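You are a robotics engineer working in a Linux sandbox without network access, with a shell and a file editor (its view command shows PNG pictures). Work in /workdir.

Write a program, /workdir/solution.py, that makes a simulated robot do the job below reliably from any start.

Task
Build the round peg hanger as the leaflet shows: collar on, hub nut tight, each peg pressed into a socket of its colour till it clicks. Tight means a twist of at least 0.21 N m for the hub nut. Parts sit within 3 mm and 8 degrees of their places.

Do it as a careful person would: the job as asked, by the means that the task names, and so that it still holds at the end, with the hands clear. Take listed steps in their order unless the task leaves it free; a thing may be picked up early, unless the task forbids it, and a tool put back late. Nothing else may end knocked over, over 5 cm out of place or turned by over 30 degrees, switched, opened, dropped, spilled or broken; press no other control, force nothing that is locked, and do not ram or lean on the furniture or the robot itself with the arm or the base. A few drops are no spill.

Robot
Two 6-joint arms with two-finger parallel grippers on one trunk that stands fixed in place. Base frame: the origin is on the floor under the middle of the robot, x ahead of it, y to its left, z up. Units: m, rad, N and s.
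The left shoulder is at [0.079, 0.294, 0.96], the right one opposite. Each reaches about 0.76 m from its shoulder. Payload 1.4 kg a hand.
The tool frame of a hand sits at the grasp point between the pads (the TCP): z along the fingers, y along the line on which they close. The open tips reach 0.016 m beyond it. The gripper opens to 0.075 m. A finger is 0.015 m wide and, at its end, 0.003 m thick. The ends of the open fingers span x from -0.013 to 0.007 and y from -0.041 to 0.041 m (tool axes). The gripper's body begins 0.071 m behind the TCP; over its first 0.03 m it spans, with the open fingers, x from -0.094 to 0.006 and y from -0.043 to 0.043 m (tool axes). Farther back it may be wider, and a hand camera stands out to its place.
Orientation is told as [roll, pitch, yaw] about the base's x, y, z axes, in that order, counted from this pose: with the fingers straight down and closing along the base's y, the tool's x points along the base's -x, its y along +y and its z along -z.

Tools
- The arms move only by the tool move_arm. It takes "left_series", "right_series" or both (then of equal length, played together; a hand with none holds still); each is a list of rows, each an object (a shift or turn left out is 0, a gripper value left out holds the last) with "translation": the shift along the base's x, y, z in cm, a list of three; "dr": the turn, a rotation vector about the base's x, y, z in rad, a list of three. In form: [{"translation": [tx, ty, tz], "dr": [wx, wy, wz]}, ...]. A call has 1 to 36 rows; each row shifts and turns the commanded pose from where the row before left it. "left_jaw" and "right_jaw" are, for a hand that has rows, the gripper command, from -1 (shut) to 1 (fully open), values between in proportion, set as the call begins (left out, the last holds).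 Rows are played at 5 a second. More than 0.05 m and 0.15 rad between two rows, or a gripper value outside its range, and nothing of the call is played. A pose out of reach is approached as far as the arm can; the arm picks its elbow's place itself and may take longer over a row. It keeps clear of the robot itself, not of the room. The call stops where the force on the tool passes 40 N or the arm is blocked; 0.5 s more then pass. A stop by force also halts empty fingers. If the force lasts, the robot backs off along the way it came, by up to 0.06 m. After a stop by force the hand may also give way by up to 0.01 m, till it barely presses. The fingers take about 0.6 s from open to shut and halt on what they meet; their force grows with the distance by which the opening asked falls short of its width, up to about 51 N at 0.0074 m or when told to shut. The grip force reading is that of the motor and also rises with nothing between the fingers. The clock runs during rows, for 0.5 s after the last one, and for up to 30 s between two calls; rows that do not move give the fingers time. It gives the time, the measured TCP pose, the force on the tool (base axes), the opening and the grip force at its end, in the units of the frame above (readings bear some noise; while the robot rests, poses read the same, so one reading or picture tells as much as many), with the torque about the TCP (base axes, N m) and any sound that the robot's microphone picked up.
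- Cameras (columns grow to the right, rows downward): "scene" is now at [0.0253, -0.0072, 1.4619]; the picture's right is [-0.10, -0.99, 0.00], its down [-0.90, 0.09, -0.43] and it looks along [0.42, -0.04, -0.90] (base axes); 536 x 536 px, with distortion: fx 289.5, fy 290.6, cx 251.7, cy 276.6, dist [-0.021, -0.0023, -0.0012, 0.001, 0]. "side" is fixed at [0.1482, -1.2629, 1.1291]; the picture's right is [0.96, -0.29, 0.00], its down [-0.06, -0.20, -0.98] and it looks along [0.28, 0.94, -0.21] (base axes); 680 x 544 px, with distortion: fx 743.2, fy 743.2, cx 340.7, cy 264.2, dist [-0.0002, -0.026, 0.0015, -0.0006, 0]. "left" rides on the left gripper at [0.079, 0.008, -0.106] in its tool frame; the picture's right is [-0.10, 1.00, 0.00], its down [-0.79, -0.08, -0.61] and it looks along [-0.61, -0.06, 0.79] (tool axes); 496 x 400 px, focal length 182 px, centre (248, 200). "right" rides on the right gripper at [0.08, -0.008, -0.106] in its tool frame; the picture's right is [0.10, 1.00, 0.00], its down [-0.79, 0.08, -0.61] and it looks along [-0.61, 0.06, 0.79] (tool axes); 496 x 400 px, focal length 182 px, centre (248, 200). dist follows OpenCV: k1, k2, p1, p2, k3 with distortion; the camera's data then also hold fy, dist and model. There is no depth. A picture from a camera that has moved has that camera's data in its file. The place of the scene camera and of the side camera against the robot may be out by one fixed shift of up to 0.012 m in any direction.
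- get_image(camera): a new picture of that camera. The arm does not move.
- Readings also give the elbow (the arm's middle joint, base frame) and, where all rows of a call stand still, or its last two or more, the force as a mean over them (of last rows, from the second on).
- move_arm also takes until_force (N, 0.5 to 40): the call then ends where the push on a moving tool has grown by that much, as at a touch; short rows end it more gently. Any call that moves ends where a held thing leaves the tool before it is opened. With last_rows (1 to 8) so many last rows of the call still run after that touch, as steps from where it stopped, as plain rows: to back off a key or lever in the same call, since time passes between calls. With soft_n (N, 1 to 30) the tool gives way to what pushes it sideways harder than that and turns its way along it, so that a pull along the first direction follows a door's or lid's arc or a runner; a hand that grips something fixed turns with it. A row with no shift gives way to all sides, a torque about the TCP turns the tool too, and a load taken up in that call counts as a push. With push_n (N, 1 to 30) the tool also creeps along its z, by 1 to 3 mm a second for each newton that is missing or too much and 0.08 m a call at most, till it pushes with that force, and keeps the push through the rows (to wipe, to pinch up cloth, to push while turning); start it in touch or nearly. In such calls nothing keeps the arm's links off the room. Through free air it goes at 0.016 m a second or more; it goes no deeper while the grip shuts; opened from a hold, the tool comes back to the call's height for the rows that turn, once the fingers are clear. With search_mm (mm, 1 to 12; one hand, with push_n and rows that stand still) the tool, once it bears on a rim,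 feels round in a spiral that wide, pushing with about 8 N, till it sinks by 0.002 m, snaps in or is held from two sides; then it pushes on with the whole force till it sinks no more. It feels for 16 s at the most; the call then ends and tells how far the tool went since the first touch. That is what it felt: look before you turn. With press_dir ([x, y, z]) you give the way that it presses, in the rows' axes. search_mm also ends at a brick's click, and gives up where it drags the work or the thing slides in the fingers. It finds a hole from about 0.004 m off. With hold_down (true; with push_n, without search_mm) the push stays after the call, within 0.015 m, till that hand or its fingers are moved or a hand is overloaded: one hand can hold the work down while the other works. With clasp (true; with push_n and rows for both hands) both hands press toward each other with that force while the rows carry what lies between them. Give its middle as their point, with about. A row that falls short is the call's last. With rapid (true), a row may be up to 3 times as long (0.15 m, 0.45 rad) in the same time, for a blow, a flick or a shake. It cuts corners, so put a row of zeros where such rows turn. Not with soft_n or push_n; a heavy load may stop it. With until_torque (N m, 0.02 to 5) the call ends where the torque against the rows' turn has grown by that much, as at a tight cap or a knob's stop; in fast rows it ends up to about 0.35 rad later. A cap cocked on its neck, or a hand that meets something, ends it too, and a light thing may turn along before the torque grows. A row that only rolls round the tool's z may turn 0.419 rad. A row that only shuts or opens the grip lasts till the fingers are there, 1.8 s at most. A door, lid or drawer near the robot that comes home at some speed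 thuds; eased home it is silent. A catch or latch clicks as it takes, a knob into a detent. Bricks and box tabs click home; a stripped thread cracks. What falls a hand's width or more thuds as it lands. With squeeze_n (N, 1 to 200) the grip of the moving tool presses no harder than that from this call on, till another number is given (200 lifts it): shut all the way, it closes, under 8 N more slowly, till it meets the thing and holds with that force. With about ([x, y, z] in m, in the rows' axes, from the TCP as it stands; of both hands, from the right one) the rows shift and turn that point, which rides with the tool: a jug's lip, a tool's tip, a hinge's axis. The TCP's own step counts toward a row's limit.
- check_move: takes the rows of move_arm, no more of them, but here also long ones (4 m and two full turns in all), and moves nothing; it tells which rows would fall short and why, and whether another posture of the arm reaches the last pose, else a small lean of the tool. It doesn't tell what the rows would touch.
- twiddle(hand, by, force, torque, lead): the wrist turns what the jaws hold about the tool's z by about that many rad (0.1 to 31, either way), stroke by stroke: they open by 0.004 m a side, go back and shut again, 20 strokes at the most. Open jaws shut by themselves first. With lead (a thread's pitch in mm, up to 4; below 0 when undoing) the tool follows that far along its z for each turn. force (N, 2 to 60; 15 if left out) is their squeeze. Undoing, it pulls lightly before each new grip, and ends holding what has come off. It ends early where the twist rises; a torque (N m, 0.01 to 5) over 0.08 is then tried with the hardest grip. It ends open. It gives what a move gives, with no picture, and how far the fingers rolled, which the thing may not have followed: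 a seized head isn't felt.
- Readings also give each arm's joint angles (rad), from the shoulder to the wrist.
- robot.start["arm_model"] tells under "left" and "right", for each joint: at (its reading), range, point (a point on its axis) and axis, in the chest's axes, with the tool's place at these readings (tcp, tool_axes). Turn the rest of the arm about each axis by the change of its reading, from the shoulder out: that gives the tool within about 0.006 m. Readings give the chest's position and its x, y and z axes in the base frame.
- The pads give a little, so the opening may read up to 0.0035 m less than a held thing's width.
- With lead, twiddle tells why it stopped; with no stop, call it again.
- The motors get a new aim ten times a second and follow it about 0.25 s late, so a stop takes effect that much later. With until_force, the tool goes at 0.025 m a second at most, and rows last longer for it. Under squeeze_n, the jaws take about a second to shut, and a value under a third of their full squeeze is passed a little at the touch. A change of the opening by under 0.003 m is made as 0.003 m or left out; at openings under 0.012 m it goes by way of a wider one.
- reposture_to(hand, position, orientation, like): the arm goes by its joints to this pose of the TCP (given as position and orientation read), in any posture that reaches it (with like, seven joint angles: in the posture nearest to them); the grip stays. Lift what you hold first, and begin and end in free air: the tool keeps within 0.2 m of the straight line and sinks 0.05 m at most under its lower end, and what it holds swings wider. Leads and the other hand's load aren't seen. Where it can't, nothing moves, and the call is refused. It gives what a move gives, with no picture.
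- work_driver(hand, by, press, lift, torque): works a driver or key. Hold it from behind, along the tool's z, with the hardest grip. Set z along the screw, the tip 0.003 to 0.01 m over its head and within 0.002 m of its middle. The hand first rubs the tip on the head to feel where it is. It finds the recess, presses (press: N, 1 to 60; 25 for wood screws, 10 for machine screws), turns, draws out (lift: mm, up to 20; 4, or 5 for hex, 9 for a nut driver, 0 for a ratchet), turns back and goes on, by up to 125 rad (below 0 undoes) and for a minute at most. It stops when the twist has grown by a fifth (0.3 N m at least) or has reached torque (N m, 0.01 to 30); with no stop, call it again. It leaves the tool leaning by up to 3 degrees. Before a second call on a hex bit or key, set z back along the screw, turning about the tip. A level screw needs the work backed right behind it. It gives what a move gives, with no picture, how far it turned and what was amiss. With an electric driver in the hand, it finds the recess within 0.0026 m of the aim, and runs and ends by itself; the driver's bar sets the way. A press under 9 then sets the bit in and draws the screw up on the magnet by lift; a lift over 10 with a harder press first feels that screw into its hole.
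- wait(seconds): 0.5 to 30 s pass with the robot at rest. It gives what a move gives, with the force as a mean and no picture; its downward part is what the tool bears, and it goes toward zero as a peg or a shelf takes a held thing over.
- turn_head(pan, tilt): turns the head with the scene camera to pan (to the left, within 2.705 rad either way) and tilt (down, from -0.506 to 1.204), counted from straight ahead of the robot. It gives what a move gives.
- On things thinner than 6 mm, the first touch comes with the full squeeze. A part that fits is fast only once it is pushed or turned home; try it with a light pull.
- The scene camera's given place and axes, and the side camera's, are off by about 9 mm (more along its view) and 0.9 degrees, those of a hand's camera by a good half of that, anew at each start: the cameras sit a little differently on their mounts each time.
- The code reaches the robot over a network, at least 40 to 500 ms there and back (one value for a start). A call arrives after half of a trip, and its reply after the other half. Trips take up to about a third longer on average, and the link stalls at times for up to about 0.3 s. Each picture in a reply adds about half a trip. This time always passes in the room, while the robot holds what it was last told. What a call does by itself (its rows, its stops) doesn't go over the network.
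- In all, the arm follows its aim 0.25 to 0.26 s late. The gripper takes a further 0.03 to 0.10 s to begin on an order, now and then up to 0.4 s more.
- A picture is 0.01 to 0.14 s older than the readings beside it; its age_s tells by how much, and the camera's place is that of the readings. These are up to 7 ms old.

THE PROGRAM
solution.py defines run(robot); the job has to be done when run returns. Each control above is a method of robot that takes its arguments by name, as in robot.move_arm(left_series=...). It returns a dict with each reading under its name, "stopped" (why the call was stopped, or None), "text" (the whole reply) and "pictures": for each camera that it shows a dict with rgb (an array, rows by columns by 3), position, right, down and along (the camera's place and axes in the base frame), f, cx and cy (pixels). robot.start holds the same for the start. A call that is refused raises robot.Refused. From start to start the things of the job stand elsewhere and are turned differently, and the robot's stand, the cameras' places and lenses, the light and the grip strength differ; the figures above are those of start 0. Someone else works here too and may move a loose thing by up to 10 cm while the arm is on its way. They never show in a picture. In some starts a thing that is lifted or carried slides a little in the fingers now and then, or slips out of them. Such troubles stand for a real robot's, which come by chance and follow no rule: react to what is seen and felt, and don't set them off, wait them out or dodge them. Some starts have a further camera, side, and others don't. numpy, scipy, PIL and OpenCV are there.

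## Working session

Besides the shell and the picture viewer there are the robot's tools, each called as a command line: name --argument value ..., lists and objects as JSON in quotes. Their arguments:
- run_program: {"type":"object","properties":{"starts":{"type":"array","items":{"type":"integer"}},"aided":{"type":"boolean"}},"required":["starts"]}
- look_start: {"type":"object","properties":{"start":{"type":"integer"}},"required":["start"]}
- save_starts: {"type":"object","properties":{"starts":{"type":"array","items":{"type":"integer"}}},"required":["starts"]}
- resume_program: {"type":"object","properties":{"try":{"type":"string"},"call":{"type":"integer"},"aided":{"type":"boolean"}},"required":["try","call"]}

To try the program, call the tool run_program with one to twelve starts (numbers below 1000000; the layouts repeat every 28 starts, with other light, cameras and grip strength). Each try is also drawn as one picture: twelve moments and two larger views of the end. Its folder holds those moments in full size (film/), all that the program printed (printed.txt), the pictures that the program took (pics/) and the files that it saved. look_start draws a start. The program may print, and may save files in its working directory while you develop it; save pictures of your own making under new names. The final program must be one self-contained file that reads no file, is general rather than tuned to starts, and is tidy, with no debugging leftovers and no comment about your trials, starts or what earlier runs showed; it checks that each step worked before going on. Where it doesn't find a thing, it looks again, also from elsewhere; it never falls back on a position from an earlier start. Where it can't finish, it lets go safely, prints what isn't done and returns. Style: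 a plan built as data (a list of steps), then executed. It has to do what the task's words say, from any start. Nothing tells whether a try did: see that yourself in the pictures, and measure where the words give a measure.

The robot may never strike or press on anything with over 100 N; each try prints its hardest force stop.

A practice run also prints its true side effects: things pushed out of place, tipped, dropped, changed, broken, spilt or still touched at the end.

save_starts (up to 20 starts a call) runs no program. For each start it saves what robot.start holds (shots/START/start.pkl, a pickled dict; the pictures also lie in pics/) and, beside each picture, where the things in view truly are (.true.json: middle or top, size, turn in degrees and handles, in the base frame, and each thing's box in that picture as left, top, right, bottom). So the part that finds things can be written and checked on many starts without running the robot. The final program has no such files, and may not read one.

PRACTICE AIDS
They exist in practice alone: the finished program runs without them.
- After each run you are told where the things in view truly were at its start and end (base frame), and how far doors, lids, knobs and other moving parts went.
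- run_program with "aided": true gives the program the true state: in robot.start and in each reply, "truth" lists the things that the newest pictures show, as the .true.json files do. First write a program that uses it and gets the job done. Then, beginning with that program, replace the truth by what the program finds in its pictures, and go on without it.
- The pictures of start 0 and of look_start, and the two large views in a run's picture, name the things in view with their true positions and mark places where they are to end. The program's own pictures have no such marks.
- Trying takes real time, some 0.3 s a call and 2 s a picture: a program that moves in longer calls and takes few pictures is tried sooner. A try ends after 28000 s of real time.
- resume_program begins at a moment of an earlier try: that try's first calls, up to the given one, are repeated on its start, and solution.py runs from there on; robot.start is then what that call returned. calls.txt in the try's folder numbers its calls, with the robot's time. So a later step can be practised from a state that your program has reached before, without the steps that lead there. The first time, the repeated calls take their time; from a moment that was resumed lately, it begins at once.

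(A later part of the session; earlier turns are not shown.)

```bash
cd /workdir && cat src/8_job.py
```

```text
# ---------------------------------------------------------------- the job

Place = namedtuple('Place', 'on pose sunk seat')
Way = namedtuple('Way', 'cost arm part spin hold place')
NO_WAY, cost_of = Way(np.inf, None, None, None, None, None), attrgetter('cost')
PRESSES, LIGHT_PRESS = (14.0, 20.0, 26.0, 31.0), 3.0
# Heights over the mouth of a hole: to line up at, at which its edge has caught a part, and at which the part has gone in.
HOVER, CAUGHT, ENTERED = 0.004, -0.0005, -0.003
# A part that touches down this high over the mouth has slid down between the fingers.
EARLY = 0.005
# How far off a hole still catches a part, and the height over its seat that counts as home.
FUNNEL, HOME = 0.0018, 0.0024
DESCENT = 0.017
PRESS_RAMP = np.array([0.35, 0.55, 0.7, 0.85, 1, 1, 1, 1, 0.5, 0])
FREE_SPOTS = grid([-0.1, 0, 0.1], [-0.17, 0.17], [0])
# The twist that the wrist reads while the nut runs free, and how much more is asked of it.
IDLE_TWIST, TIGHT_TWIST, SLIP_TWIST = 0.10, 0.38, 0.28
# The nut is turned by its upper part, so that the fingertips stay off the collar.
TURNING_GRIP_Z = 0.013
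# The loose wheel creeps under the strokes. They guide it back to the mat's middle, a little toward the distance that suits the arms.
EASY_X = 0.42


class Job(Station):
    def __init__(self, robot):
        super().__init__(robot)
        self.least_press, self.entered = 0, None

    # -------- choosing

    def seats(self, kind):
        taken = [part.seat for part in self.work.parts]
        return [Place('wheel', pose, True, i) for i, (name, pose) in enumerate(SEATS) if name == kind and i not in taken]

    def ways(self, parts, places):
        """For each part (rows) and each place (columns), the easiest way to bring it there."""
        shape, ways = parts[0].shape, {}
        for arm in self.arms:
            held = self.held(arm)
            holds, awkward = (inv(held.pose)[None], 0) if held else holds_of(shape)
            taking = [(np.zeros((1, 1)), np.eye(4)[None, None]) if part is held else
                      Room(self.work, part).best_spins(arm, shape, [self.work.where(part)], holds, watched=not part.sunk)
                      for part in parts if part is held or not isinstance(part.on, Arm)]
            usable = np.flatnonzero(np.min([cost[0] for cost, _ in taking] + [np.full(len(holds), np.inf)], axis=0) < np.inf)
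            if not len(usable):
                continue
            room = Room(self.work, parts[0] if len(parts) == 1 else None)
            force = PRESSES[-2] if isinstance(shape, Peg) and places[0].on == 'wheel' else 0
            putting, turns = room.best_spins(arm, shape, [self.work.frame(p.on) @ p.pose for p in places], holds[usable], force)
            for (i, part), (j, place) in itertools.product(enumerate(parts), enumerate(places)):
                cost, spins = taking[i]
                total = (cost[0] + awkward)[usable] + putting[j] + 0.3 * (arm is not self.active)
                k = total.argmin()
                way = Way(total[k], arm, part, spins[0, usable[k]], holds[usable[k]], place._replace(pose=place.pose @ turns[j, k]))
                ways[i, j] = min(way, ways.get((i, j), way), key=cost_of)
        return [[ways.get((i, j), NO_WAY) for j in range(len(places))] for i in range(len(parts))]

    def stops(self, part):
        """Free places on the bench for a part."""
        room, shape = Room(self.work, part), part.shape
        spots = sorted(FREE_SPOTS, key=lambda spot: -room.gaps(apply(self.work.bench, disc(0.03, 0.01, 0.03, *spot[:2])))[0].min())
        places = [Place('bench', up(gap) @ at_rest(shape, R, spot), False, None) for spot in spots[:3] for R in shape.laid_in
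                  for gap in (0, 0.003, 0.007)[:3 if isinstance(part.on, Arm) else 1]]
        if isinstance(shape, Peg) and not part.askew():
            standing = [other.pose[:3, 3] for other in self.work.parts if other.on == 'bench']
            places += [Place('bench', hole, True, None) for hole in RACK_HOLES if all(norm(hole[:3, 3] - p) > 0.02 for p in standing)]
        return places

    def detour(self, part, seats):
        """The easiest way to a place where a part can be taken anew, so that it then gets to a seat."""
        was, best = (part.on, part.pose, part.sunk), NO_WAY
        for way in sorted(self.ways([part], self.stops(part))[0], key=cost_of):
            if way.cost < best.cost:
                part.put(*way.place)
                onward = min(other.cost for other in self.ways([part], seats)[0])
                best = min(best, way._replace(cost=way.cost + onward + 2), key=cost_of)
        part.put(*was)
        return best

    def choose(self, kind):
        """The next part of a kind and its way. One that is under way or loose comes first, and far seats before near ones."""
        parts, seats = [part for part in self.work.parts if part.kind == kind and not part.done], self.seats(kind)
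        parts = [part for part in parts if part.seat is not None or not part.sunk][:1] or parts
        if parts[0].seat is not None:
            seats = [Place('wheel', SEATS[parts[0].seat][1], True, parts[0].seat)]
        ways = self.ways(parts, seats)
        pairs = zip(*linear_sum_assignment([[min(way.cost, 99) for way in row] for row in ways]))
        i, j = max(pairs, key=lambda pair: seats[pair[1]].pose[0, 3] + 0.03 * (ways[pair[0]][pair[1]].arm is self.active))
        way = ways[i][j]
        if (way.cost > 7 or parts[i].askew()) and parts[i].seat is None:
            detour = self.detour(parts[i], seats if len(parts) == 1 else [seats[j]])
            way = detour if detour.cost < way.cost + 99 * parts[i].askew() else way
        if way.cost == np.inf:
            raise Trouble('no hand can bring the %s part to its seat' % kind)
        note('way', kind, way.arm.hand, 'cost %.1f' % way.cost, way.part.pose[:3, 3] * 1000, 'to', way.place.on, way.place.seat, 'tilt %.0f' % np.degrees(lean(way.hold @ DOWN)), 'hold', way.hold[:3, 3] * 1000)  # DEV
        return way

    # -------- handling

    def keep_track(self, arm, part):
        """Looks from a hand, follows a loose part if it has shifted a little, and tells whether it is still there."""
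        self.sights = [self.look(arm)]
        fit, pose = Guess(1, part.pose) if part.sunk or self.sights[0].hides(part) else self.sights[0].follow(part)
        note('again fit %.2f' % fit, (pose - part.pose)[:3, 3] * 1000) if not part.sunk else 0  # DEV
        if fit > POOR_FIT:
            part.pose = pose
        return fit > POOR_FIT

    def take(self, arm, part, hold):
        """Comes down on a part, shuts the fingers on it and notes how they hold it."""
        def goal(gap):
            T = self.work.where(part) @ hold
            toward = np.array([0, 0, 1]) - T[2, 1] * T[:3, 1]
            return shift(gap * toward / norm(toward)) @ T
        self.aimed_at = goal(0)
        self.fly(arm, self.raised(arm, goal(0.025)), part.shape.opening)
        for gap in (0.025, 0.002):
            if not self.keep_track(arm, part):
                part.put(None)
                raise Trouble('the %s part is no longer where it was' % part.kind)
            arm.travel([goal(gap)], step=DESCENT)
        arm.settle(goal(0), np.zeros(3))
        with suppress(Trouble):
            arm.grip()
        if not (arm.in_step and part.shape.widths[0] < arm.width < part.shape.widths[1]):
            note('grip', 'width %.1f' % (arm.width * 1000))  # DEV
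            part.put(None)
            raise Trouble('the fingers missed the %s part' % part.kind)
        self.keep_track(arm, part)
        out = untwist(inv(arm.tool()) @ goal(0))
        note('grip', 'width %.1f' % (arm.width * 1000), out * 1000)  # DEV
        held = twist(out * [1, 0, 1, 0, 1, 0]) @ inv(hold)
        if part.sunk:
            held[:3, 3] = (inv(arm.tool()) @ self.work.where(part))[:3, 3]
        part.put(arm, held)
        part.pushed = False

    def goal(self, part, place, gap):
        """The tool's pose that puts a held part this high over its place."""
        return up(gap) @ self.work.frame(place.on) @ place.pose @ inv(part.pose)

    def at_mouth(self, part, place, offset):
        """The tool's pose that puts the tip of a held part this far off the mouth of its place."""
        return shift(offset) @ self.goal(part, place, part.shape.entry(place.pose))

    def off_mouth(self, arm, part, place):
        """How far a picture puts the tip of a held part off the mouth of its place."""
        self.sights = [self.look(arm)]
        offset = -arm.miss(self.at_mouth(part, place, np.zeros(3)), part.tip())
        note('off', offset * 1000, 'lean', self.work.where(part)[:2, 2] * 57.3)  # DEV
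        return offset

    def touch_down(self, arm, part, place):
        """Lines a held part up and lowers it on to the mouth. The shoulder alone does that, since it goes truest."""
        arm.travel([self.at_mouth(part, place, HOVER * arm.slant(part.tip())[0])], step=0.005)
        for tries in range(6):
            offset, (shifts, turns) = self.off_mouth(arm, part, place), arm.slant(part.tip())
            if (norm(offset - offset[2] * shifts) < 0.0008 + 0.0002 * tries and offset[2] < 2 * HOVER) or tries == 5:
                break
            arm.nudge(self.at_mouth(part, place, shifts * np.clip(offset[2], HOVER - 0.001, HOVER + 0.0015)), part.tip())
        aims = arm.led(arm.q - np.outer(np.linspace(0, max(offset[2], 0) + 0.0025, 5)[1:], turns))
        bearing = arm.give(arm.q, arm.light_force(0.0045, part.tip()), part.tip())
        arm.play(np.vstack([aims, aims[-1] + bearing / 2, aims[-1] + bearing]))
        return self.off_mouth(arm, part, place)

    def wiggle(self, arm, part, place, radius, depth):
        """Rubs the tip of a held part lightly round the mouth, in a spiral out and back."""
        k = np.arange(19)
        offsets = apply(rz(1.15 * k), [radius, 0, 0]) * ramp(np.minimum(k + 1, 17 - k), 0, 6)[:, None] + [0, 0, depth - 0.001]
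        note('wiggle')  # DEV
        arm.press(self.at_mouth(part, place, offsets), arm.light_force(np.where(k < 18, 0.003, 0.0055), part.tip()), part.tip())
        return self.off_mouth(arm, part, place)

    def push(self, arm, part, place, high):
        """Pushes a part home from this high over its place, harder each time till a peg clicks. Tells whether it got there."""
        entry, clicks = part.shape.entry(place.pose), part.shape.clicks and place.on == 'wheel'
        gaps = np.arange(high - 0.003, 0.001, -0.004)
        self.entered = place if high < entry + ENTERED else None
        for force in PRESSES[self.least_press:] if clicks else (LIGHT_PRESS,):
            try:
                arm.press(self.goal(part, place, np.r_[gaps, 0 * PRESS_RAMP]), np.r_[0 * gaps, force * PRESS_RAMP], part.tip())
            except Trouble:
                if 'snap' not in arm.heard:
                    raise
            note('press', force, arm.heard, arm.reply[arm.hand + '_wrist_force'])  # DEV
            if 'snap' in arm.heard:
                self.least_press = max(PRESSES.index(force) - 1, 0) if clicks else 0
                return True
            *across, depth = self.off_mouth(arm, part, place)
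            high, gaps = entry + depth, gaps[:0]
            self.entered = place if -2 * HOME < high < entry + 1.5 * CAUGHT and norm(across) < 0.009 else None
            note('pressed', np.r_[across, high] * 1000)  # DEV
            if not self.entered:
                return False
        return norm(across) < 0.005 and (abs(high) < HOME if clicks else depth < ENTERED)

    def feel_in(self, arm, part, place, tries):
        """Sets the tip of a held part on the mouth of its place, rubs it in if need be, and pushes. Tells whether it went in."""
        for _ in range(3):
            *across, depth = self.touch_down(arm, part, place)
            if depth > EARLY:
                part.pose = inv(arm.tool()) @ up(-depth) @ self.work.where(part)
                return False
            if norm(across) < FUNNEL or depth < CAUGHT:
                break
        if part.shape.clicks and place.on == 'wheel':
            if depth > CAUGHT and (tries or norm(across) > FUNNEL):
                *across, depth = self.wiggle(arm, part, place, 0.005 + 0.0005 * tries, depth)
        else:
            for radius in (0.005, 0.0065):
                if depth > ENTERED:
                    *across, depth = self.wiggle(arm, part, place, radius + 0.001 * tries, depth)
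            if depth > ENTERED:
                return False
        return norm(across) < 0.007 and self.push(arm, part, place, part.shape.entry(place.pose) + depth)

    def hold_over(self, arm, part, place):
        """Brings a held part a little over its place, and looks. One that had gone in must come free without lifting the wheel."""
        arm.travel([self.at_mouth(part, place, [0, 0, 0.012])], step=0.005 if self.entered else DESCENT)
        sight = self.look(arm)
        note('lifted', '%.2f' % (sight.support(1) / (self.sights[0].support(1) + 1e-9))) if self.entered else 0  # DEV
        if self.entered and (sight.support(1) < 0.75 * self.sights[0].support(1)
                             or arm.miss(self.at_mouth(part, place, np.zeros(3)), part.tip())[2] > 0):
            raise Trouble('the %s part sticks half way' % part.kind)
        self.entered = None
        return sight

    def set_in(self, arm, part, place):
        """Gets a held part into a place. If it misses, it tries again as though the part had turned a little between the fingers."""
        sight, taken = self.hold_over(arm, part, place), part.pose
        for tries, turned in enumerate((0, 0, 0.05, -0.05, 0.1, -0.1)[:3 * part.shape.patience]):
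            same, slid = sight.in_hand(part)
            if slid.fit > max(same.fit + 0.22, 0.55):
                part.pose = slid.pose
                if lean(inv(taken) @ slid.pose) > 0.2:
                    raise Trouble('the %s part has turned between the fingers' % part.kind)
                taken = slid.pose
            part.pose = ry(turned) @ taken
            if self.feel_in(arm, part, place, tries):
                part.pushed = True
                return
            sight = self.hold_over(arm, part, place)
            part.pose = taken = ry(-turned) @ part.pose
        part.doubts += 1
        raise Trouble('the %s part does not go in' % part.kind)

    def bring(self, arm, part, place):
        """Lifts a held part, carries it to a place and sets it in or down."""
        self.aimed_at = self.goal(part, place, 0)
        arm.travel([up(0.02) @ arm.tool()], step=0.01)
        self.fly(arm, self.raised(arm, self.aimed_at))
        self.look(arm)
        if place.sunk:
            return self.set_in(arm, part, place)
        arm.travel([self.goal(part, place, 0.015)], step=DESCENT)
        self.look(arm)
        arm.travel([self.goal(part, place, -0.001)], step=0.004)

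    def release(self, arm, part, place):
        """Lets a part go at a place and lifts the hand clear of it."""
        part.put(*place if place.sunk else [None])
        part.done, part.doubts = place.seat is not None and 'snap' in arm.heard, 0
        part.trail = [place] * place.sunk
        self.entered, self.sights = None, []
        arm.let_go(part.shape.opening)
        arm.travel([up(0.03) @ arm.tool()], step=0.02)

    def check(self, part):
        """Looks whether a part is in its hole, how high it stands there, and so whether it is home."""
        spot = (inv(self.work.bench) @ self.work.where(part))[:3, 3]
        self.sights = [self.look_toward(spot, 0.1, self.arms, self.sights)]
        home = part.pose if part.seat is None else SEATS[part.seat][1]
        fit, pose = self.sights[0].in_hole(part, np.arange(min(home[2, 3], SNUG_Z), home[2, 3] + part.shape.entry(home) + 0.001, 0.002))
        note('seat', part.kind, part.seat, 'high %.1f' % ((pose - home)[2, 3] * 1000), 'fit %.2f' % fit)  # DEV
        # An empty socket of a strong colour looks a little like its peg.
        if fit < (FAIR_FIT if part.kind in COLOURS[1:] else POOR_FIT):
            part.put(None)
        elif part.seat is not None:
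            part.pose[2, 3] = pose[2, 3]
            part.done = part.pushed and pose[2, 3] < home[2, 3] + HOME * (2.5 if part.shape.clicks else 1)

    def locate(self, part):
        """Makes sure where a part is. A lost one is first sought in the holes that it was carried from and to."""
        if part.seat is not None and not part.done:
            self.check(part)
        while part.on is None and part.trail:
            part.put(*part.trail.pop())
            self.check(part)
        if part.on is None:
            self.find(part)

    # -------- the steps of the plan

    def mount(self, kind, count):
        """Brings parts of a kind to their seats till so many are home."""
        parts = [part for part in self.work.parts if part.kind == kind]
        for _ in range(5):
            for part in parts:
                self.locate(part)
            if sum(part.done for part in parts) >= count:
                return
            _, arm, part, spin, hold, place = self.choose(kind)
            begun, high = part.seat is not None, part.pose[2, 3] - place.pose[2, 3]
            part.trail = [end for end in (Place(part.on, part.pose, part.sunk, part.seat), place) if end.sunk]
            if part.on is not arm:
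                part.pose = part.pose @ spin
                place = place._replace(pose=up(-high) @ part.pose) if begun else place
                self.take(arm, part, hold)
            if not begun:
                self.bring(arm, part, place)
            elif self.push(arm, part, place, high):
                part.pushed = True
            else:
                self.set_in(arm, part, place)
            self.release(arm, part, place)
            if part.done:  # DEV
                fit, pose = self.look(arm).in_hole(part, SOCKET_Z + np.arange(0, 0.011, 0.002))  # DEV
                note('seat', part.kind, part.seat, 'high %.1f' % ((pose[2, 3] - SOCKET_Z) * 1000), 'fit %.2f' % fit)  # DEV
        raise Trouble('the %s part does not get to its seat' % kind)

    def longest_stroke(self, nut):
        """The arm and hold that turn the nut farthest in one go, with the first and last heading of that stroke."""
        room, hub, choices = Room(self.work, nut), self.work.where(nut)[:3, 3], []
        for arm, tilt in itertools.product(self.arms, np.radians(np.arange(0, 46, 5))):
            out = hub - arm_base(arm.hand)
            headings = np.arctan2(out[1], out[0]) + spread(1.7, 0.1)
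            hold = hold_at(TURNING_GRIP_Z, 0, tilt, nut.shape.pads[0])
            fine = room.cost(arm, shift(hub) @ rz(headings) @ hold, nut.shape.opening, PRESSES[0], rise=0) < 1.5
            runs = [list(run) for ok, run in itertools.groupby(range(len(fine)), fine.__getitem__) if ok]
            choices += [(len(run) - 30 * abs(tilt - nut.shape.easy_tilt) + (arm is self.active), arm, hold, headings[run[-1]], headings[run[0]])
                        for run in runs if len(run) > 6]
        if not choices:
            raise Trouble('no hand can turn the nut')
        return max(choices, key=lambda choice: choice[0])[1:]

    def tighten(self):
        """Screws the nut down stroke by stroke. The hand bears down, which keeps the wheel from turning along."""
        nut = next(part for part in self.work.parts if part.kind == 'nut')
        arm, hold, first, last = self.longest_stroke(nut)
        note('strokes', arm.hand, first, last, np.degrees(lean(hold @ DOWN)))  # DEV
        axis, home = inv(hold)[:3, 3], self.work.bench[:3, 3] + [np.clip(0.2 * (EASY_X - self.work.bench[0, 3]), -0.01, 0.01), 0, 0]

        def at(headings, sink=0.0):
            return shift(self.work.where(nut)[:3, 3]) @ up(-sink * THREAD_PITCH / (2 * np.pi)) @ rz(headings) @ hold

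        def sweep(start, end):
            return np.linspace(start, end, int(abs(end - start) / 0.13) + 2)[1:]
        self.aimed_at = at(first)
        self.fly(arm, self.raised(arm, at(first)), nut.shape.opening)
        for gap in (0.025, 0.002):
            self.look(arm)
            arm.travel([up(gap) @ at(first)], step=DESCENT)
        heading = first
        for _ in range(60):
            sight = self.look(arm, nut)
            if sight.support(2) > 0.3:
                nut.pose = sight.poses[2]
            free = (nut.pose[2, 3] - SNUG_Z - 0.0004) / THREAD_PITCH * 2 * np.pi
            arm.settle(at(heading), axis)
            arm.grip()
            note('stroke', 'z %.2f' % (nut.pose[2, 3] * 1000), 'width %.1f' % (arm.width * 1000))  # DEV
            if not nut.shape.widths[0] < arm.width < nut.shape.widths[1]:
                raise Trouble('the fingers missed the nut')
            start, twists = heading, [0.0]
            if free > 0.3:
                headings = sweep(start, max(start - free, last))
                back = np.clip(home - self.work.where(nut)[:3, 3], -0.002, 0.002) * [1, 1, 0]
                arm.press(shift(np.outer((start - headings) / (first - last), back)) @ at(headings, start - headings), 5.0, axis)
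                heading = headings[-1]
                note('free', heading, arm.twist_felt())  # DEV
            for heading in sweep(heading, last) if free <= 0.3 else ():
                arm.press([at(heading, start - heading)], 8 + 12 * np.clip(twists[-1], 0, 0.5), axis)
                twists.append(arm.twist_felt() - IDLE_TWIST)
                note('turn %.2f twist %.2f' % (heading, twists[-1]))  # DEV
                if min(twists[-2:]) > TIGHT_TWIST or min(twists[-4:]) > SLIP_TWIST:
                    self.glance(arm)  # DEV
                    arm.let_go(nut.shape.opening)
                    self.look(arm, nut)  # DEV
                    arm.travel([up(0.03) @ arm.tool()], step=0.02)
                    self.look_from_above()
                    return
            arm.let_go(nut.shape.opening)
            arm.glide(arm.motors(at(sweep(heading, first), start - heading))[0])
            nut.pose = up((heading - start) * THREAD_PITCH / (2 * np.pi)) @ nut.pose
            heading = first
        raise Trouble('the nut does not get tight')

    def recover(self):
        """Gets the working hand clear after a trouble, and notes what it has lost."""
        arm = self.active
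        if arm is None:
            return
        if self.aimed_at is not None:
            arm.failed_at.append(self.aimed_at)
        part = self.held(arm)
        if part and self.entered and arm.width > part.shape.widths[0]:
            arm.travel([self.at_mouth(part, self.entered, [0, 0, 2 * ENTERED])], step=0.004)
            self.release(arm, part, self.entered)
        elif part:
            arm.grip()
            if arm.width < part.shape.widths[0]:
                part.put(None)
                self.sights = []
        if not self.held(arm):
            arm.let_go(max(arm.opening, Ring.opening))
        self.entered = None
        self.rise(arm)

    def give_up(self):
        """Lays down what a hand still holds, and gets the hands clear."""
        self.recover()
        for arm in self.arms:
            part = self.held(arm)
            if part:
                way = min(self.ways([part], self.stops(part))[0], key=cost_of)
                if way.cost < np.inf:
                    self.bring(arm, part, way.place)
                    self.release(arm, part, way.place)
        self.park()
```

```bash
cd /workdir && cat src/4_work.py src/5_arm.py
```

```text
# ---------------------------------------------------------------- what is where

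FREE, FLAT = [0.03] * 3 + [0.1] * 3, np.array([1, 1, 1e-3, 1e-3, 1e-3, 1])
WIDE_REACHES, CLOSE_REACHES = (8, 6, 4, 2.5, 2, 2), (4, 3, 2, 2)
SEARCH = grid(spread(0.19, 0.004), spread(0.52, 0.004), [0.005]).reshape(len(spread(0.19, 0.004)), -1, 3)
Guess = namedtuple('Guess', 'fit pose')
fit_of = attrgetter('fit')


def at_rest(shape, turned, spot):
    """The pose of a part that is let down with its middle over a spot of the bench."""
    T = shift([*spot[:2], 0]) @ turned @ shift(-shape.middle)
    P = apply(T, np.vstack([points for _, points in shape.solids(np.zeros(3), False)]))
    return up((floor_at(P) - P[:, 2]).max()) @ T


class Part:
    """A part, what it is on (the bench, the wheel, an arm, or None while that isn't known) and its pose there.

    It is sunk while it is in a hole or on the stud, has a seat once that is its own, and is done once it is home there.
    It was pushed if the hand felt it go home. Its doubts count the reasons to think that the hand holds it askew.
    Its trail lists the holes in which it may stand if it gets lost.
    """

    def __init__(self, kind, on=None, pose=None):
        self.kind, self.shape, self.pushed, self.done, self.doubts = kind, SHAPES[kind], False, False, 0
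        self.trail = []
        self.put(on, pose, sunk=on is not None)

    def put(self, on, pose=None, sunk=False, seat=None):
        self.on, self.pose, self.sunk, self.seat = on, copy.copy(pose), sunk, seat

    def askew(self):
        """Whether it has to be laid down and taken anew before it is fitted."""
        return self.doubts >= self.shape.patience

    def tip(self):
        """The end that goes in first, in the frame of what it is on."""
        return apply(self.pose, self.shape.tip)

    def play(self):
        """How far its pose may be out."""
        if isinstance(self.shape, Ring):
            return [1e-6, 1e-6, 0.002, 1e-6, 1e-6, 1e-6] if self.sunk else [0.003] * 3 + [0.05, 0.05, 1e-6]
        return [0.001, 0.001, 0.002, 0.03, 0.03, 0.1] if self.sunk else [0.002] * 3 + [0.04] * 3


class Sight:
    """A picture and the poses fitted to it: the bench in the camera's frame, the wheel on the bench, and some parts."""

    def __init__(self, work, view, bench, parts=(), arm=None):
        self.work, self.view, self.parts, self.arm = work, view, list(parts), arm
        self.poses = [bench, work.wheel] + [part.pose for part in parts]
        self.found = self.sought = np.zeros(len(self.poses))

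    def scene(self, poses):
        wheel = poses[0] @ poses[1]
        holders = {'bench': (poses[0], [0]), 'wheel': (wheel, [0, 1])}
        if self.arm:
            holders[self.arm] = (self.arm.mount, [])
        frames = [poses[0], wheel] + [holders[part.on][0] @ pose for part, pose in zip(self.parts, poses[2:])]
        standing, held = [((solids, wheel, [0, 1]), solids[0][1][-1, 2]) for solids in STUD], []
        for part in self.work.parts:
            if part.on in holders:
                T, blocks = holders[part.on]
                if part in self.parts:
                    block = 2 + self.parts.index(part)
                    T, blocks = frames[block], blocks + [block]
                else:
                    T, blocks = T @ part.pose, [] if part.kind == 'white' or part.on == 'wheel' else blocks
                thing = (part.shape.solids(inv(T)[:3, 3], part.sunk), T, blocks)
                (held if part.on is self.arm else standing).append((thing, part.pose[2, 3] + part.shape.top))
        eye, to_bench = inv(poses[0])[:3, 3], inv(poses[0])
        standing.sort(key=lambda entry: 0.05 * entry[1] - norm((to_bench @ entry[0][1])[:2, 3] - eye[:2]))
        things = [(BENCH, poses[0], [0]), (WHEEL, wheel, [0, 1])] + [thing for thing, _ in standing + held]
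        if self.arm:
            things += [(finger_solids(self.arm.width), self.arm.mount, []), (HAND_BODY, self.arm.mount, [])]
        return things + [(PLATE, inv(self.view.told), [])], frames

    def tool(self):
        """Where the picture puts the tool, in the base frame."""
        return self.work.bench @ inv(self.poses[0]) @ self.arm.mount

    def paint(self):
        return Painting(self.view, self.scene(self.poses)[0])

    def balance(self):
        self.view.balance(self.paint().materials() == CODE['mat'])

    def fit(self, reaches, wheel=0.002):
        sigmas = [FREE, FLAT * [wheel, wheel, wheel, 1e-3, 1e-3, 10 * wheel]] + [part.play() for part in self.parts]
        self.poses, self.found, self.sought = fit_poses(self.view, self.scene, self.poses, sigmas, reaches)

    def support(self, *blocks):
        """The share of their edges that the picture bears out."""
        return self.found[list(blocks)].sum() / (self.sought[list(blocks)].sum() + 3)

    def sound(self, both, each):
        """Whether the picture bears out the bench and the wheel, as far as it shows them."""
        return bool(self.support(0, 1) > both) and all(self.support(b) > each or self.sought[b] < 80 for b in (0, 1))

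    def match(self, block, frame, stages):
        return match_colours(self.view, self.scene(self.poses)[0], block, self.poses[0] @ up(0.005), frame, stages)

    def seek_camera(self):
        """Turns the camera till the model's colours lie on the picture's."""
        step = 3 / self.view.f
        stages = [grid([0], [0], [0], spread(0.15, step), spread(0.15, step), spread(0.1, 0.05)),
                  grid([0], [0], [0], spread(step, step / 2), spread(step, step / 2), spread(0.024, 0.012))]
        self.poses[0] = self.match(0, np.eye(4), stages) @ self.poses[0]

    def seek_wheel(self, distance):
        """Shifts and turns the wheel till its colours lie on the picture's."""
        stages = [planar(distance, 0.006, [0]), planar(0.004, 0.002, spread(np.pi / 2, 0.03))]
        self.poses[1] = self.poses[1] @ self.match(1, self.poses[0] @ self.poses[1], stages)

    def alone(self, shape, T, sunk=False):
        """The picture around one part at T (camera frame), and the things to paint there."""
        return (self.view.window(apply(T, shape.middle), shape.surround + 0.035),
                [(shape.solids(inv(T)[:3, 3], sunk), T, [0]), (finger_solids(self.arm.width), self.arm.mount, [])])

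    def slid(self, shape, frame, pose, shifts, sunk=False):
        """A part's pose in a frame (camera frame) after the one of the shifts that fits the picture best."""
        fits = match_shape(*self.alone(shape, frame @ pose, sunk), frame, shifts)
        return Guess(fits.max(), shift(shifts[fits.argmax()]) @ pose)

    def hides(self, part):
        """Whether the robot's plate is, or nearly is, between the camera and a part."""
        middle = apply(self.view.told @ self.poses[0] @ part.pose, part.shape.middle)
        return plate_gap(np.linspace(self.view.told[:3, 3], middle, 60)).min() < 0.006

    def follow(self, part):
        """The pose of a loose part that may have shifted a little on the bench."""
        near = self.slid(part.shape, self.poses[0], part.pose, lattice(0.008, 0.008, 0, 0.001))
        return self.slid(part.shape, self.poses[0], near.pose, lattice(0.001, 0.001, 0, 0.00025))

    def in_hand(self, part):
        """How well a held part fits the picture as it was taken, and the best fit if it has slid between the fingers."""
        def best(pose, angles, reach, step):
            return max((self.slid(part.shape, self.arm.mount, ry(a) @ pose, lattice(reach, 0.0005, reach, step)) for a in angles), key=fit_of)
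        same = best(part.pose, spread(0.015, 0.015), 0.001, 0.0005)
        slid = best(best(part.pose, spread(0.9, 0.05), 0.012, 0.001).pose, spread(0.045, 0.015), 0.003, 0.0005)
        note('in hand %.2f %.2f' % (same.fit, slid.fit), untwist(slid.pose @ inv(part.pose))[[0, 2, 4]] * 1000)  # DEV
        return same, slid

    def in_hole(self, part, heights):
        """The pose of a part in a rack or on the wheel at the one of the heights that fits best."""
        frame = self.poses[0] @ self.poses[1] if part.on == 'wheel' else self.poses[0]
        shifts = lattice(0.0004, 0.0004, 0.001, 0.0004)
        return max((self.slid(part.shape, frame, up(z - part.pose[2, 3]) @ part.pose, shifts, True) for z in heights), key=fit_of)

    def bare_tops(self):
        """The pixels where the model has the bare mat, the bare table, and nothing at all."""
        painting = Painting(self.view, self.scene(self.poses)[0][:-1])
        return painting.materials() == CODE['mat'], painting.solid[::2, ::2] == 1, painting.solid[::2, ::2] == 0

    def contrast(self, shape):
        """For each place of the search grid, how much more it has a part's colour than all around it."""
        red, yellow, bright = np.moveaxis(self.view.look, -1, 0)
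        toward = {'black': -bright, 'white': bright, 'orange': np.maximum(red, 0), 'red': np.maximum(red, 0),
                  'yellow': np.maximum(yellow, 0), 'blue': np.maximum(-yellow, 0)}[shape.material].astype(np.float32)
        mat, table, _ = tops = self.bare_tops()
        for top, sampled in ((mat, mat), (~mat, table)):
            toward[top] -= np.median(toward[sampled]) if sampled.any() else 0
        if shape.material in ('black', 'white'):
            toward = np.minimum(toward, toward * ramp(np.hypot(red, yellow), 0.09, 0.05))
        bare = cv2.erode(sum(tops).astype(np.float32), np.ones((3, 3)))
        P = apply(self.poses[0], SEARCH.reshape(-1, 3))
        across = np.cross(P, [0, 1, 0])
        axes = np.stack([across, np.cross(P, across)], 1)
        axes /= norm(axes, axis=2, keepdims=True)

        def around(radius, count):
            points = P[:, None] + radius * apply(rz(circle(count)), [1, 0, 0])[:, :2] @ axes
            uv = np.where(points[..., 2:] > NEAR, self.view.pixels(points), -9)
            return sample(toward, uv), sample(bare, uv) > 0.5
        (inner, bare_inner), (outer, bare_outer) = around(shape.core, 8), around(shape.surround, 12)
        inside = (inner * bare_inner).sum(1) / np.maximum(bare_inner.sum(1), 1)
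        outside = np.sort(np.where(bare_outer, outer, -9), 1)[:, -3:].mean(1)
        score = np.where((bare_inner.sum(1) > 2) & (bare_outer.sum(1) > 4), inside - outside, 0) * np.sqrt(bare_inner.mean(1))
        return cv2.GaussianBlur(score.reshape(SEARCH.shape[:2]), (0, 0), 0.7)

    def roundness(self):
        """For each place of the search grid, how well the picture shows the collar's top there: a rim around a dark, grey bore."""
        bare = cv2.erode(sum(self.bare_tops()).astype(np.float32), np.ones((3, 3)))
        P = apply(self.poses[0], cv2.resize(SEARCH, None, fx=4, fy=4) * [1, 1, 0] + [0, 0, RING_HEIGHT])
        uv = np.where(P[..., 2:] > NEAR, self.view.pixels(P), -9)
        bright = cv2.GaussianBlur(np.sqrt(self.view.rgb.mean(2)), (0, 0), 0.5)
        slope, way = (cv2.Sobel(image, -1, 1, 0) + 1j * cv2.Sobel(image, -1, 0, 1) for image in (bright, sample(bright, uv)))
        power = np.abs(slope) ** 2
        edge = sample(bare * power / (power + 6 * np.median(power) + 1e-6), uv)
        offsets = np.add.outer(1j * spread(18, 1), spread(18, 1))

        def along_circle(weight, radius, order):
            band = np.exp(-0.5 * ((np.abs(offsets) - radius) / 0.6) ** 2)
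            return np.maximum(0, sum(cv2.filter2D(weight * wave(order * np.angle(way)), -1, band * wave(order * np.angle(offsets)))
                                     for wave in (np.cos, np.sin))) / band.sum()
        grey = sample(ramp(norm(self.view.look[..., :2], axis=2), 0.12, 0.07), uv)
        score = np.sqrt(along_circle(edge, 15, 2) * along_circle(edge * grey, 4.3, 1))
        return cv2.dilate(score, np.ones((4, 4)))[2::4, 2::4]


def make_out(sights, shape, spot):
    """The pose near a spot of the bench at which a loose part fits the pictures best, and how well (0 to 1)."""
    eyes = np.array([inv(sight.poses[0])[:3, 3] for sight in sights])
    first, last = eyes[[0, -1]] - spot
    one_sided = first @ last > 0.8 * norm(first) * norm(last)

    def crossed(turned):
        apart = [sight.slid(shape, sight.poses[0], at_rest(shape, turned, spot), lattice(0.02, 0.02, 0, 0.0012)) for sight in sights]
        middles = np.array([apply(guess.pose, shape.middle) for guess in apart])
        rays = (middles - eyes) / norm(middles - eyes, axis=1, keepdims=True)
        across = np.eye(3) - rays[:, :, None] * rays[:, None] + np.diag([0, 0, 1 if one_sided else 0.01])
        middle = np.linalg.solve(across.sum(0), np.einsum('kij,kj->i', across, middles))
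        return Guess(np.mean([guess.fit for guess in apart]), shift(middle) @ turned @ shift(-shape.middle))

    def slid(T, reach, step, rests):
        shifts = lattice(reach, reach, 0 if rests else reach, step)
        fits = np.mean([match_shape(*sight.alone(shape, sight.poses[0] @ T), sight.poses[0], shifts) for sight in sights], 0)
        return Guess(fits.max(), shift(shifts[fits.argmax()]) @ T)

    def refined(guess):
        T, flat = guess.pose, abs(guess.pose[2, 2]) > 0.9999
        if flat or one_sided:
            T = slid(at_rest(shape, shift(-T[:3, 3]) @ T, apply(T, shape.middle)), 0.006, 0.001, True).pose
        for angle in () if flat else (0.15, 0.1, 0.05, 0.025):
            turns = shift(shape.middle) @ twist(angle * np.vstack([np.eye(6)[3:], -np.eye(6)[3:], np.zeros(6)])) @ shift(-shape.middle)
            T = max((slid(T @ R, 0.002, 0.0007, one_sided) for R in turns), key=fit_of).pose
        fit, T = slid(T, 0.001, 0.00025, flat or one_sided)
        tint = max(match_tint(*sight.alone(shape, sight.poses[0] @ T), shape.material) for sight in sights)
        return Guess((fit + shape.favour(T)) * tint, T)
    guesses = sorted(map(crossed, shape.found_in), key=lambda guess: guess.fit + shape.favour(guess.pose))
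    return max(map(refined, guesses[-6:]), key=fit_of)


def likely_spots(sights, kind):
    """Places on the bench where a part of this kind may lie, the likeliest first."""
    score = np.zeros(SEARCH.shape[:2])
    for sight in sights:
        score += sight.contrast(SHAPES[kind])
        if kind == 'collar':
            score += 0.5 * np.maximum(sight.roundness() - 0.35, 0)
    peaks = (score == cv2.dilate(score, np.ones((15, 15)))) & (score > 0.015)
    likely_spots.scores = np.sort(score[peaks])[::-1]  # DEV
    return SEARCH[peaks][np.argsort(-score[peaks])]


class Work:
    """The bench (mat and racks) in the base frame, the wheel on it, and the parts."""

    def __init__(self):
        self.bench, self.wheel = shift([0.45, 0, 0.75]), np.eye(4)
        self.parts = [Part('collar'), Part('nut')]

    def frame(self, on):
        return self.bench if on == 'bench' else self.bench @ self.wheel if on == 'wheel' else on.tool()

    def where(self, part):
        return self.frame(part.on) @ part.pose

    def find_bench(self, view):
        """Finds the wheel and the mat in a picture of the head's camera."""
        sight = Sight(self, view, inv(view.told) @ self.bench)
        sight.poses[0] = sight.poses[0] @ sight.match(1, sight.poses[0], [planar(0.3, 0.008, [0]), planar(0.008, 0.002, [0])])
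        sight.poses[0] = sight.poses[0] @ sight.match(0, sight.poses[0], [planar(0, 1, spread(0.8, 0.02))])
        sight.balance()
        sight.seek_wheel(0.012)
        sight.fit((5, 4, 3, 2, 2, 2), wheel=0.01)
        sight.balance()
        return sight

    def read_racks(self, sight):
        """Lists the pegs in the racks by their colours; there is one for each socket."""
        eye = inv(sight.poses[0])[:3, 3]
        order = np.argsort(-norm(RACK_HOLES[:, :2, 3] - eye[:2], axis=1))
        painting = Painting(sight.view, [(SHAPES['red'].body[3:], sight.poses[0] @ RACK_HOLES[i], [i]) for i in order])
        looks = [sight.view.look[painting.moved_by(i)] for i in range(len(RACK_HOLES))]
        shares = [[0 if colour == 'white' else likeness(look, colour).sum() / (len(look) + 5) for colour, _ in SOCKETS] for look in looks]
        self.parts += [Part(SOCKETS[j][0], 'bench', RACK_HOLES[i]) for i, j in zip(*linear_sum_assignment(shares, maximize=True))]
# ---------------------------------------------------------------- moving an arm

STIFFNESS = np.array([80.0, 80, 80, 10, 10, 10])
# A joint's give under load, in the motor and behind it; and how far friction holds it back.
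GIVE = 1 / STIFFNESS + 1 / np.array([2000.0, 2000, 2000, 80, 80, 80])
LAG = np.array([4.0, 11, 10, 6, 7, 6]) / 1000
BACKLASH = np.array([0.004, 0, 0, 0, 0, 0])
ROW_SHIFT, ROW_TURN, MOST_ROWS = 0.046, 0.14, 36
SPARE_STRETCH, BLOCKED = 0.003, 0.010


class Arm:
    """One arm: its command (aim), its readings (q) and what its camera has told about their error."""

    def __init__(self, robot, hand):
        self.robot, self.hand = robot, hand
        self.take(robot.start)
        self.aim, self.in_step, self.opening, self.heard = self.q.copy(), False, FULL_OPENING, ''
        self.lag, self.way = np.array([LAG, LAG]), np.zeros(6)
        self.offset, self.bend, self.checked, self.failed_at = np.zeros(3), np.zeros(6), False, []
        self.mount = self.told_mount = inv(View(robot.start['pictures'][hand]).told) @ read_pose(robot.start, hand)

    def take(self, reply):
        self.reply = reply
        self.q = read_joints(reply, self.hand)
        self.width = reply[self.hand + '_width']

    def view(self):
        return View(self.robot.get_image(camera=self.hand)['pictures'][self.hand])

    def fit_mount(self, view):
        """How far the camera sits off its told place on the hand, from the open fingers' outline, and how far to trust that."""
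        def scene(poses):
            return [(finger_solids(self.width), poses[0], [0]), (HAND_BODY, poses[0], [])], poses
        steps = spread(0.0135, 0.0015)
        start = self.told_mount @ match_outline(view, scene([self.told_mount])[0], 0, self.told_mount, grid(steps, steps, steps, [0], [0], [0]))[0]
        (mount,), found, sought = fit_poses(view, scene, [start], [[0.004] * 3 + [0.002] * 3], (3, 2.5, 2, 2), [self.told_mount])
        return untwist(inv(self.told_mount) @ mount), (found[0] / (sought[0] + 1)) ** 8

    def find_mount(self):
        fits, weights = zip(self.fit_mount(View(self.robot.start['pictures'][self.hand])), self.fit_mount(self.view()))
        note('mounts', np.array(fits)[:, :3].ravel() * 1000, np.array(weights) ** .125 * 100)  # DEV
        self.mount = self.told_mount @ twist(np.average(fits, axis=0, weights=np.add(weights, 1e-9)))

    def tool(self, q=None):
        """The tool's true pose."""
        return shift(self.offset) @ forward(self.hand, (self.q if q is None else q) + self.bend)

    def motors(self, T):
        """The readings at which the tool truly is at T, and the stretch that is then left over."""
        q, spare = inverse(self.hand, shift(-self.offset) @ T, SPARE_STRETCH)
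        return q - self.bend, spare

    def correct(self, T):
        """Takes in that the tool truly is at T."""
        forearm = joint_frames(self.hand, self.q * [1, 1, 1, 0, 0, 0])[-1]
        self.bend[3:] = wrist_angles(inv(forearm) @ T @ inv(FLANGE)) - self.q[3:]
        self.offset = self.offset + T[:3, 3] - self.tool()[:3, 3]
        self.checked = True

    def give(self, q, force, point):
        """How far the commands must lead the joints for a point of the tool to press down with this force."""
        return -force * jacobian(self.hand, q + self.bend, point)[..., 2] * GIVE

    def light_force(self, depth, point):
        """The force that would sink a point of the tool this far if nothing bore it."""
        return depth / (jacobian(self.hand, self.q + self.bend, point)[:, 2] ** 2 @ GIVE)

    def play(self, aims, opening=None, check=False):
        """Plays joint commands as rows, and raises Trouble if they would not be, or were not, followed to the end.

        An arm that is out of step is on its way out of a trouble, and may fall short.
        """
        self.opening = self.opening if opening is None else opening
        steps, last, self.heard = [], self.aim, ''
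        for aim in np.clip(aims, LOW + 0.02, HIGH - 0.02):
            x = step_between(forward(self.hand, last), forward(self.hand, aim))
            count = int(max(norm(x[:3]) / ROW_SHIFT, norm(x[3:]) / ROW_TURN)) + 1
            steps += list(np.linspace(last, aim, count + 1)[1:])
            last = aim
        for i in range(0, len(steps), MOST_ROWS):
            some = steps[i:i + MOST_ROWS]
            poses = forward(self.hand, np.array([self.aim] + some))
            rows = {self.hand + '_series': [{'translation': (100 * x[:3]).tolist(), 'dr': x[3:].tolist()} for x in map(step_between, poses, poses[1:])]}
            if check and any('fall short' in key for key in self.robot.check_move(**rows)):
                raise Trouble('the %s arm has no room to press there' % self.hand)
            self.take(self.robot.move_arm(**rows, **{self.hand + '_jaw': 2 * self.opening / FULL_OPENING - 1}))
            self.aim = some[-1]
            self.heard += self.reply.get('heard', '')
            fault = self.reply['stopped'] or next((key for key in self.reply if 'out of reach' in key), None)
            if fault and (self.in_step or self.reply['stopped']):
                self.aim, self.in_step = self.q.copy(), False
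                raise Trouble(fault)

    def grip(self):
        self.play([self.aim] * 3, 0)

    def let_go(self, opening):
        """Opens the fingers, but first takes any load off the arm, which would else spring forward."""
        if norm(step_between(forward(self.hand, self.q), forward(self.hand, self.aim))[:3]) > 0.018:
            self.play([self.q] * 2)
        self.play([self.q] * 3, opening)

    def twist_felt(self):
        return self.reply[self.hand + '_ft_torque'][2]

    def jump(self, T):
        """Goes to a pose by the joints, which also puts the robot's command in step with the aim."""
        q = self.motors(T)[0]
        T = forward(self.hand, q)
        angles = Rotation.from_matrix((T @ DOWN)[:3, :3]).as_euler('xyz')
        self.take(self.robot.reposture_to(hand=self.hand, position=T[:3, 3].tolist(), orientation=angles.tolist()))
        self.aim, self.in_step = (self.q.copy(), False) if self.reply['stopped'] else (q, True)

    def line(self, A, B, step, straight=True):
        """Tool poses along a move that starts and ends gently: straight, or as the joints swing."""
        qa, qb = self.motors(A)[0], self.motors(B)[0]
        count = int(1.4 * max(norm(B[:3, 3] - A[:3, 3]) / step, np.abs(qb - qa)[3:].max() / 0.13)) + 1
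        t = np.arange(1, count + 1)[:, None] / count
        t = t - 0.4 * np.sin(2 * np.pi * t) / (2 * np.pi)
        poses = self.tool(qa + (qb - qa) * t)
        if straight:
            poses[:, :3, 3] = A[:3, 3] + (B[:3, 3] - A[:3, 3]) * t
        return poses

    def led(self, path):
        """Commands for a path of joint angles. A joint that moves is led by what its friction holds back; one that rests is eased."""
        aims, last = [], self.q
        for q in path:
            moves = np.abs(q - last) > 0.0004
            self.way, last = np.where(moves, np.sign(q - last), self.way), np.where(moves, q, last)
            aims.append(q + self.way * (np.where(self.way > 0, self.lag[1], self.lag[0]) - 0.7 * LAG * (last == self.q)))
        return np.array(aims)

    def glide(self, path, opening=None):
        """Follows a path of joint angles through free air, and learns the friction from where it ends."""
        moved = np.abs(np.array(path) - self.q).max(0) > 0.001
        self.play(self.led(path), opening)
        for j in np.flatnonzero(moved):
            side = int(self.way[j] > 0)
            seen = np.clip(self.way[j] * (self.aim[j] - self.q[j]), -0.7 * LAG[j], 2.8 * LAG[j])
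            self.lag[side, j] += 0.7 * (seen - self.lag[side, j])

    def follow(self, path, opening=None):
        """Follows a path of tool poses. Where it would graze the robot's plate, it bulges out ahead."""
        paths = self.motors(shift(grid(np.arange(0, 0.031, 0.002), [0], [0]))[:, None] @ path)[0]
        gaps = plate_gap(apply(forward(self.hand, paths), hand_points(self.hand, max(self.opening, opening or 0)))).min(-1)
        enough = np.where(np.arange(len(path)) < len(path) - 1, 0.008, 0.001)
        self.glide(paths[np.minimum(gaps, enough).argmax(0), np.arange(len(path))], opening)

    def travel(self, poses, opening=None, step=0.04):
        self.follow(np.vstack([self.line(A, B, step) for A, B in zip([self.tool()] + poses, poses)]), opening)

    def miss(self, T, point):
        return apply(T, point) - apply(self.tool(), point)

    def nudge(self, T, point):
        """One short move that brings a point of the tool to where T puts it. Joints that would do more harm than good stay put."""
        goal = self.motors(T)[0]
        J = jacobian(self.hand, goal + self.bend, point) / [0.0003, 0.0003, 0.001, 0.02, 0.02, 0.03]
        used = np.array(list(itertools.product((0, 1), repeat=6)))
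        A = used[:, :, None] * J
        left = (goal - self.q) @ J
        steps = np.linalg.solve(A @ A.swapaxes(1, 2) + np.eye(6), (A @ left)[..., None])[..., 0]
        doubt = np.where(np.sign(steps) == self.way, 0.15 * LAG, 0.35 * LAG + BACKLASH) * used
        step = steps[np.argmin(((steps @ J - left) ** 2).sum(1) + doubt ** 2 @ (J ** 2).sum(1))]
        count = int(norm(self.miss(T, point)) / 0.012) + 1
        self.glide(np.linspace(self.q, self.q + step, count + 1)[1:])

    def settle(self, T, point):
        """Nudges till a point of the tool is near where T puts it. The longer that takes, the less near will do."""
        last = np.zeros(3)
        for tries in range(8):
            miss = self.miss(T, point)
            if norm(miss) < 0.0016 + 0.00012 * tries ** 2:
                return
            if miss @ last > BLOCKED ** 2:
                break
            self.nudge(T, point)
            note('nudge', miss * 1000, '->', self.miss(T, point) * 1000)  # DEV
            last = miss
        raise Trouble('something keeps the %s hand from its place' % self.hand)

    def slant(self, point):
        """How a point of the tool shifts, and the joints turn, for each metre that the shoulder alone lifts it."""
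        shifts = jacobian(self.hand, self.q + self.bend, point)[1, :3]
        return shifts / shifts[2], np.eye(6)[1] / shifts[2]

    def press(self, poses, forces, point):
        """Moves through tool poses while a point of the tool bears down with the given forces."""
        path = self.motors(np.array(poses))[0]
        self.play(self.led(path) + self.give(path, np.reshape(forces, (-1, 1)), point), check=np.max(forces) > 10)
```

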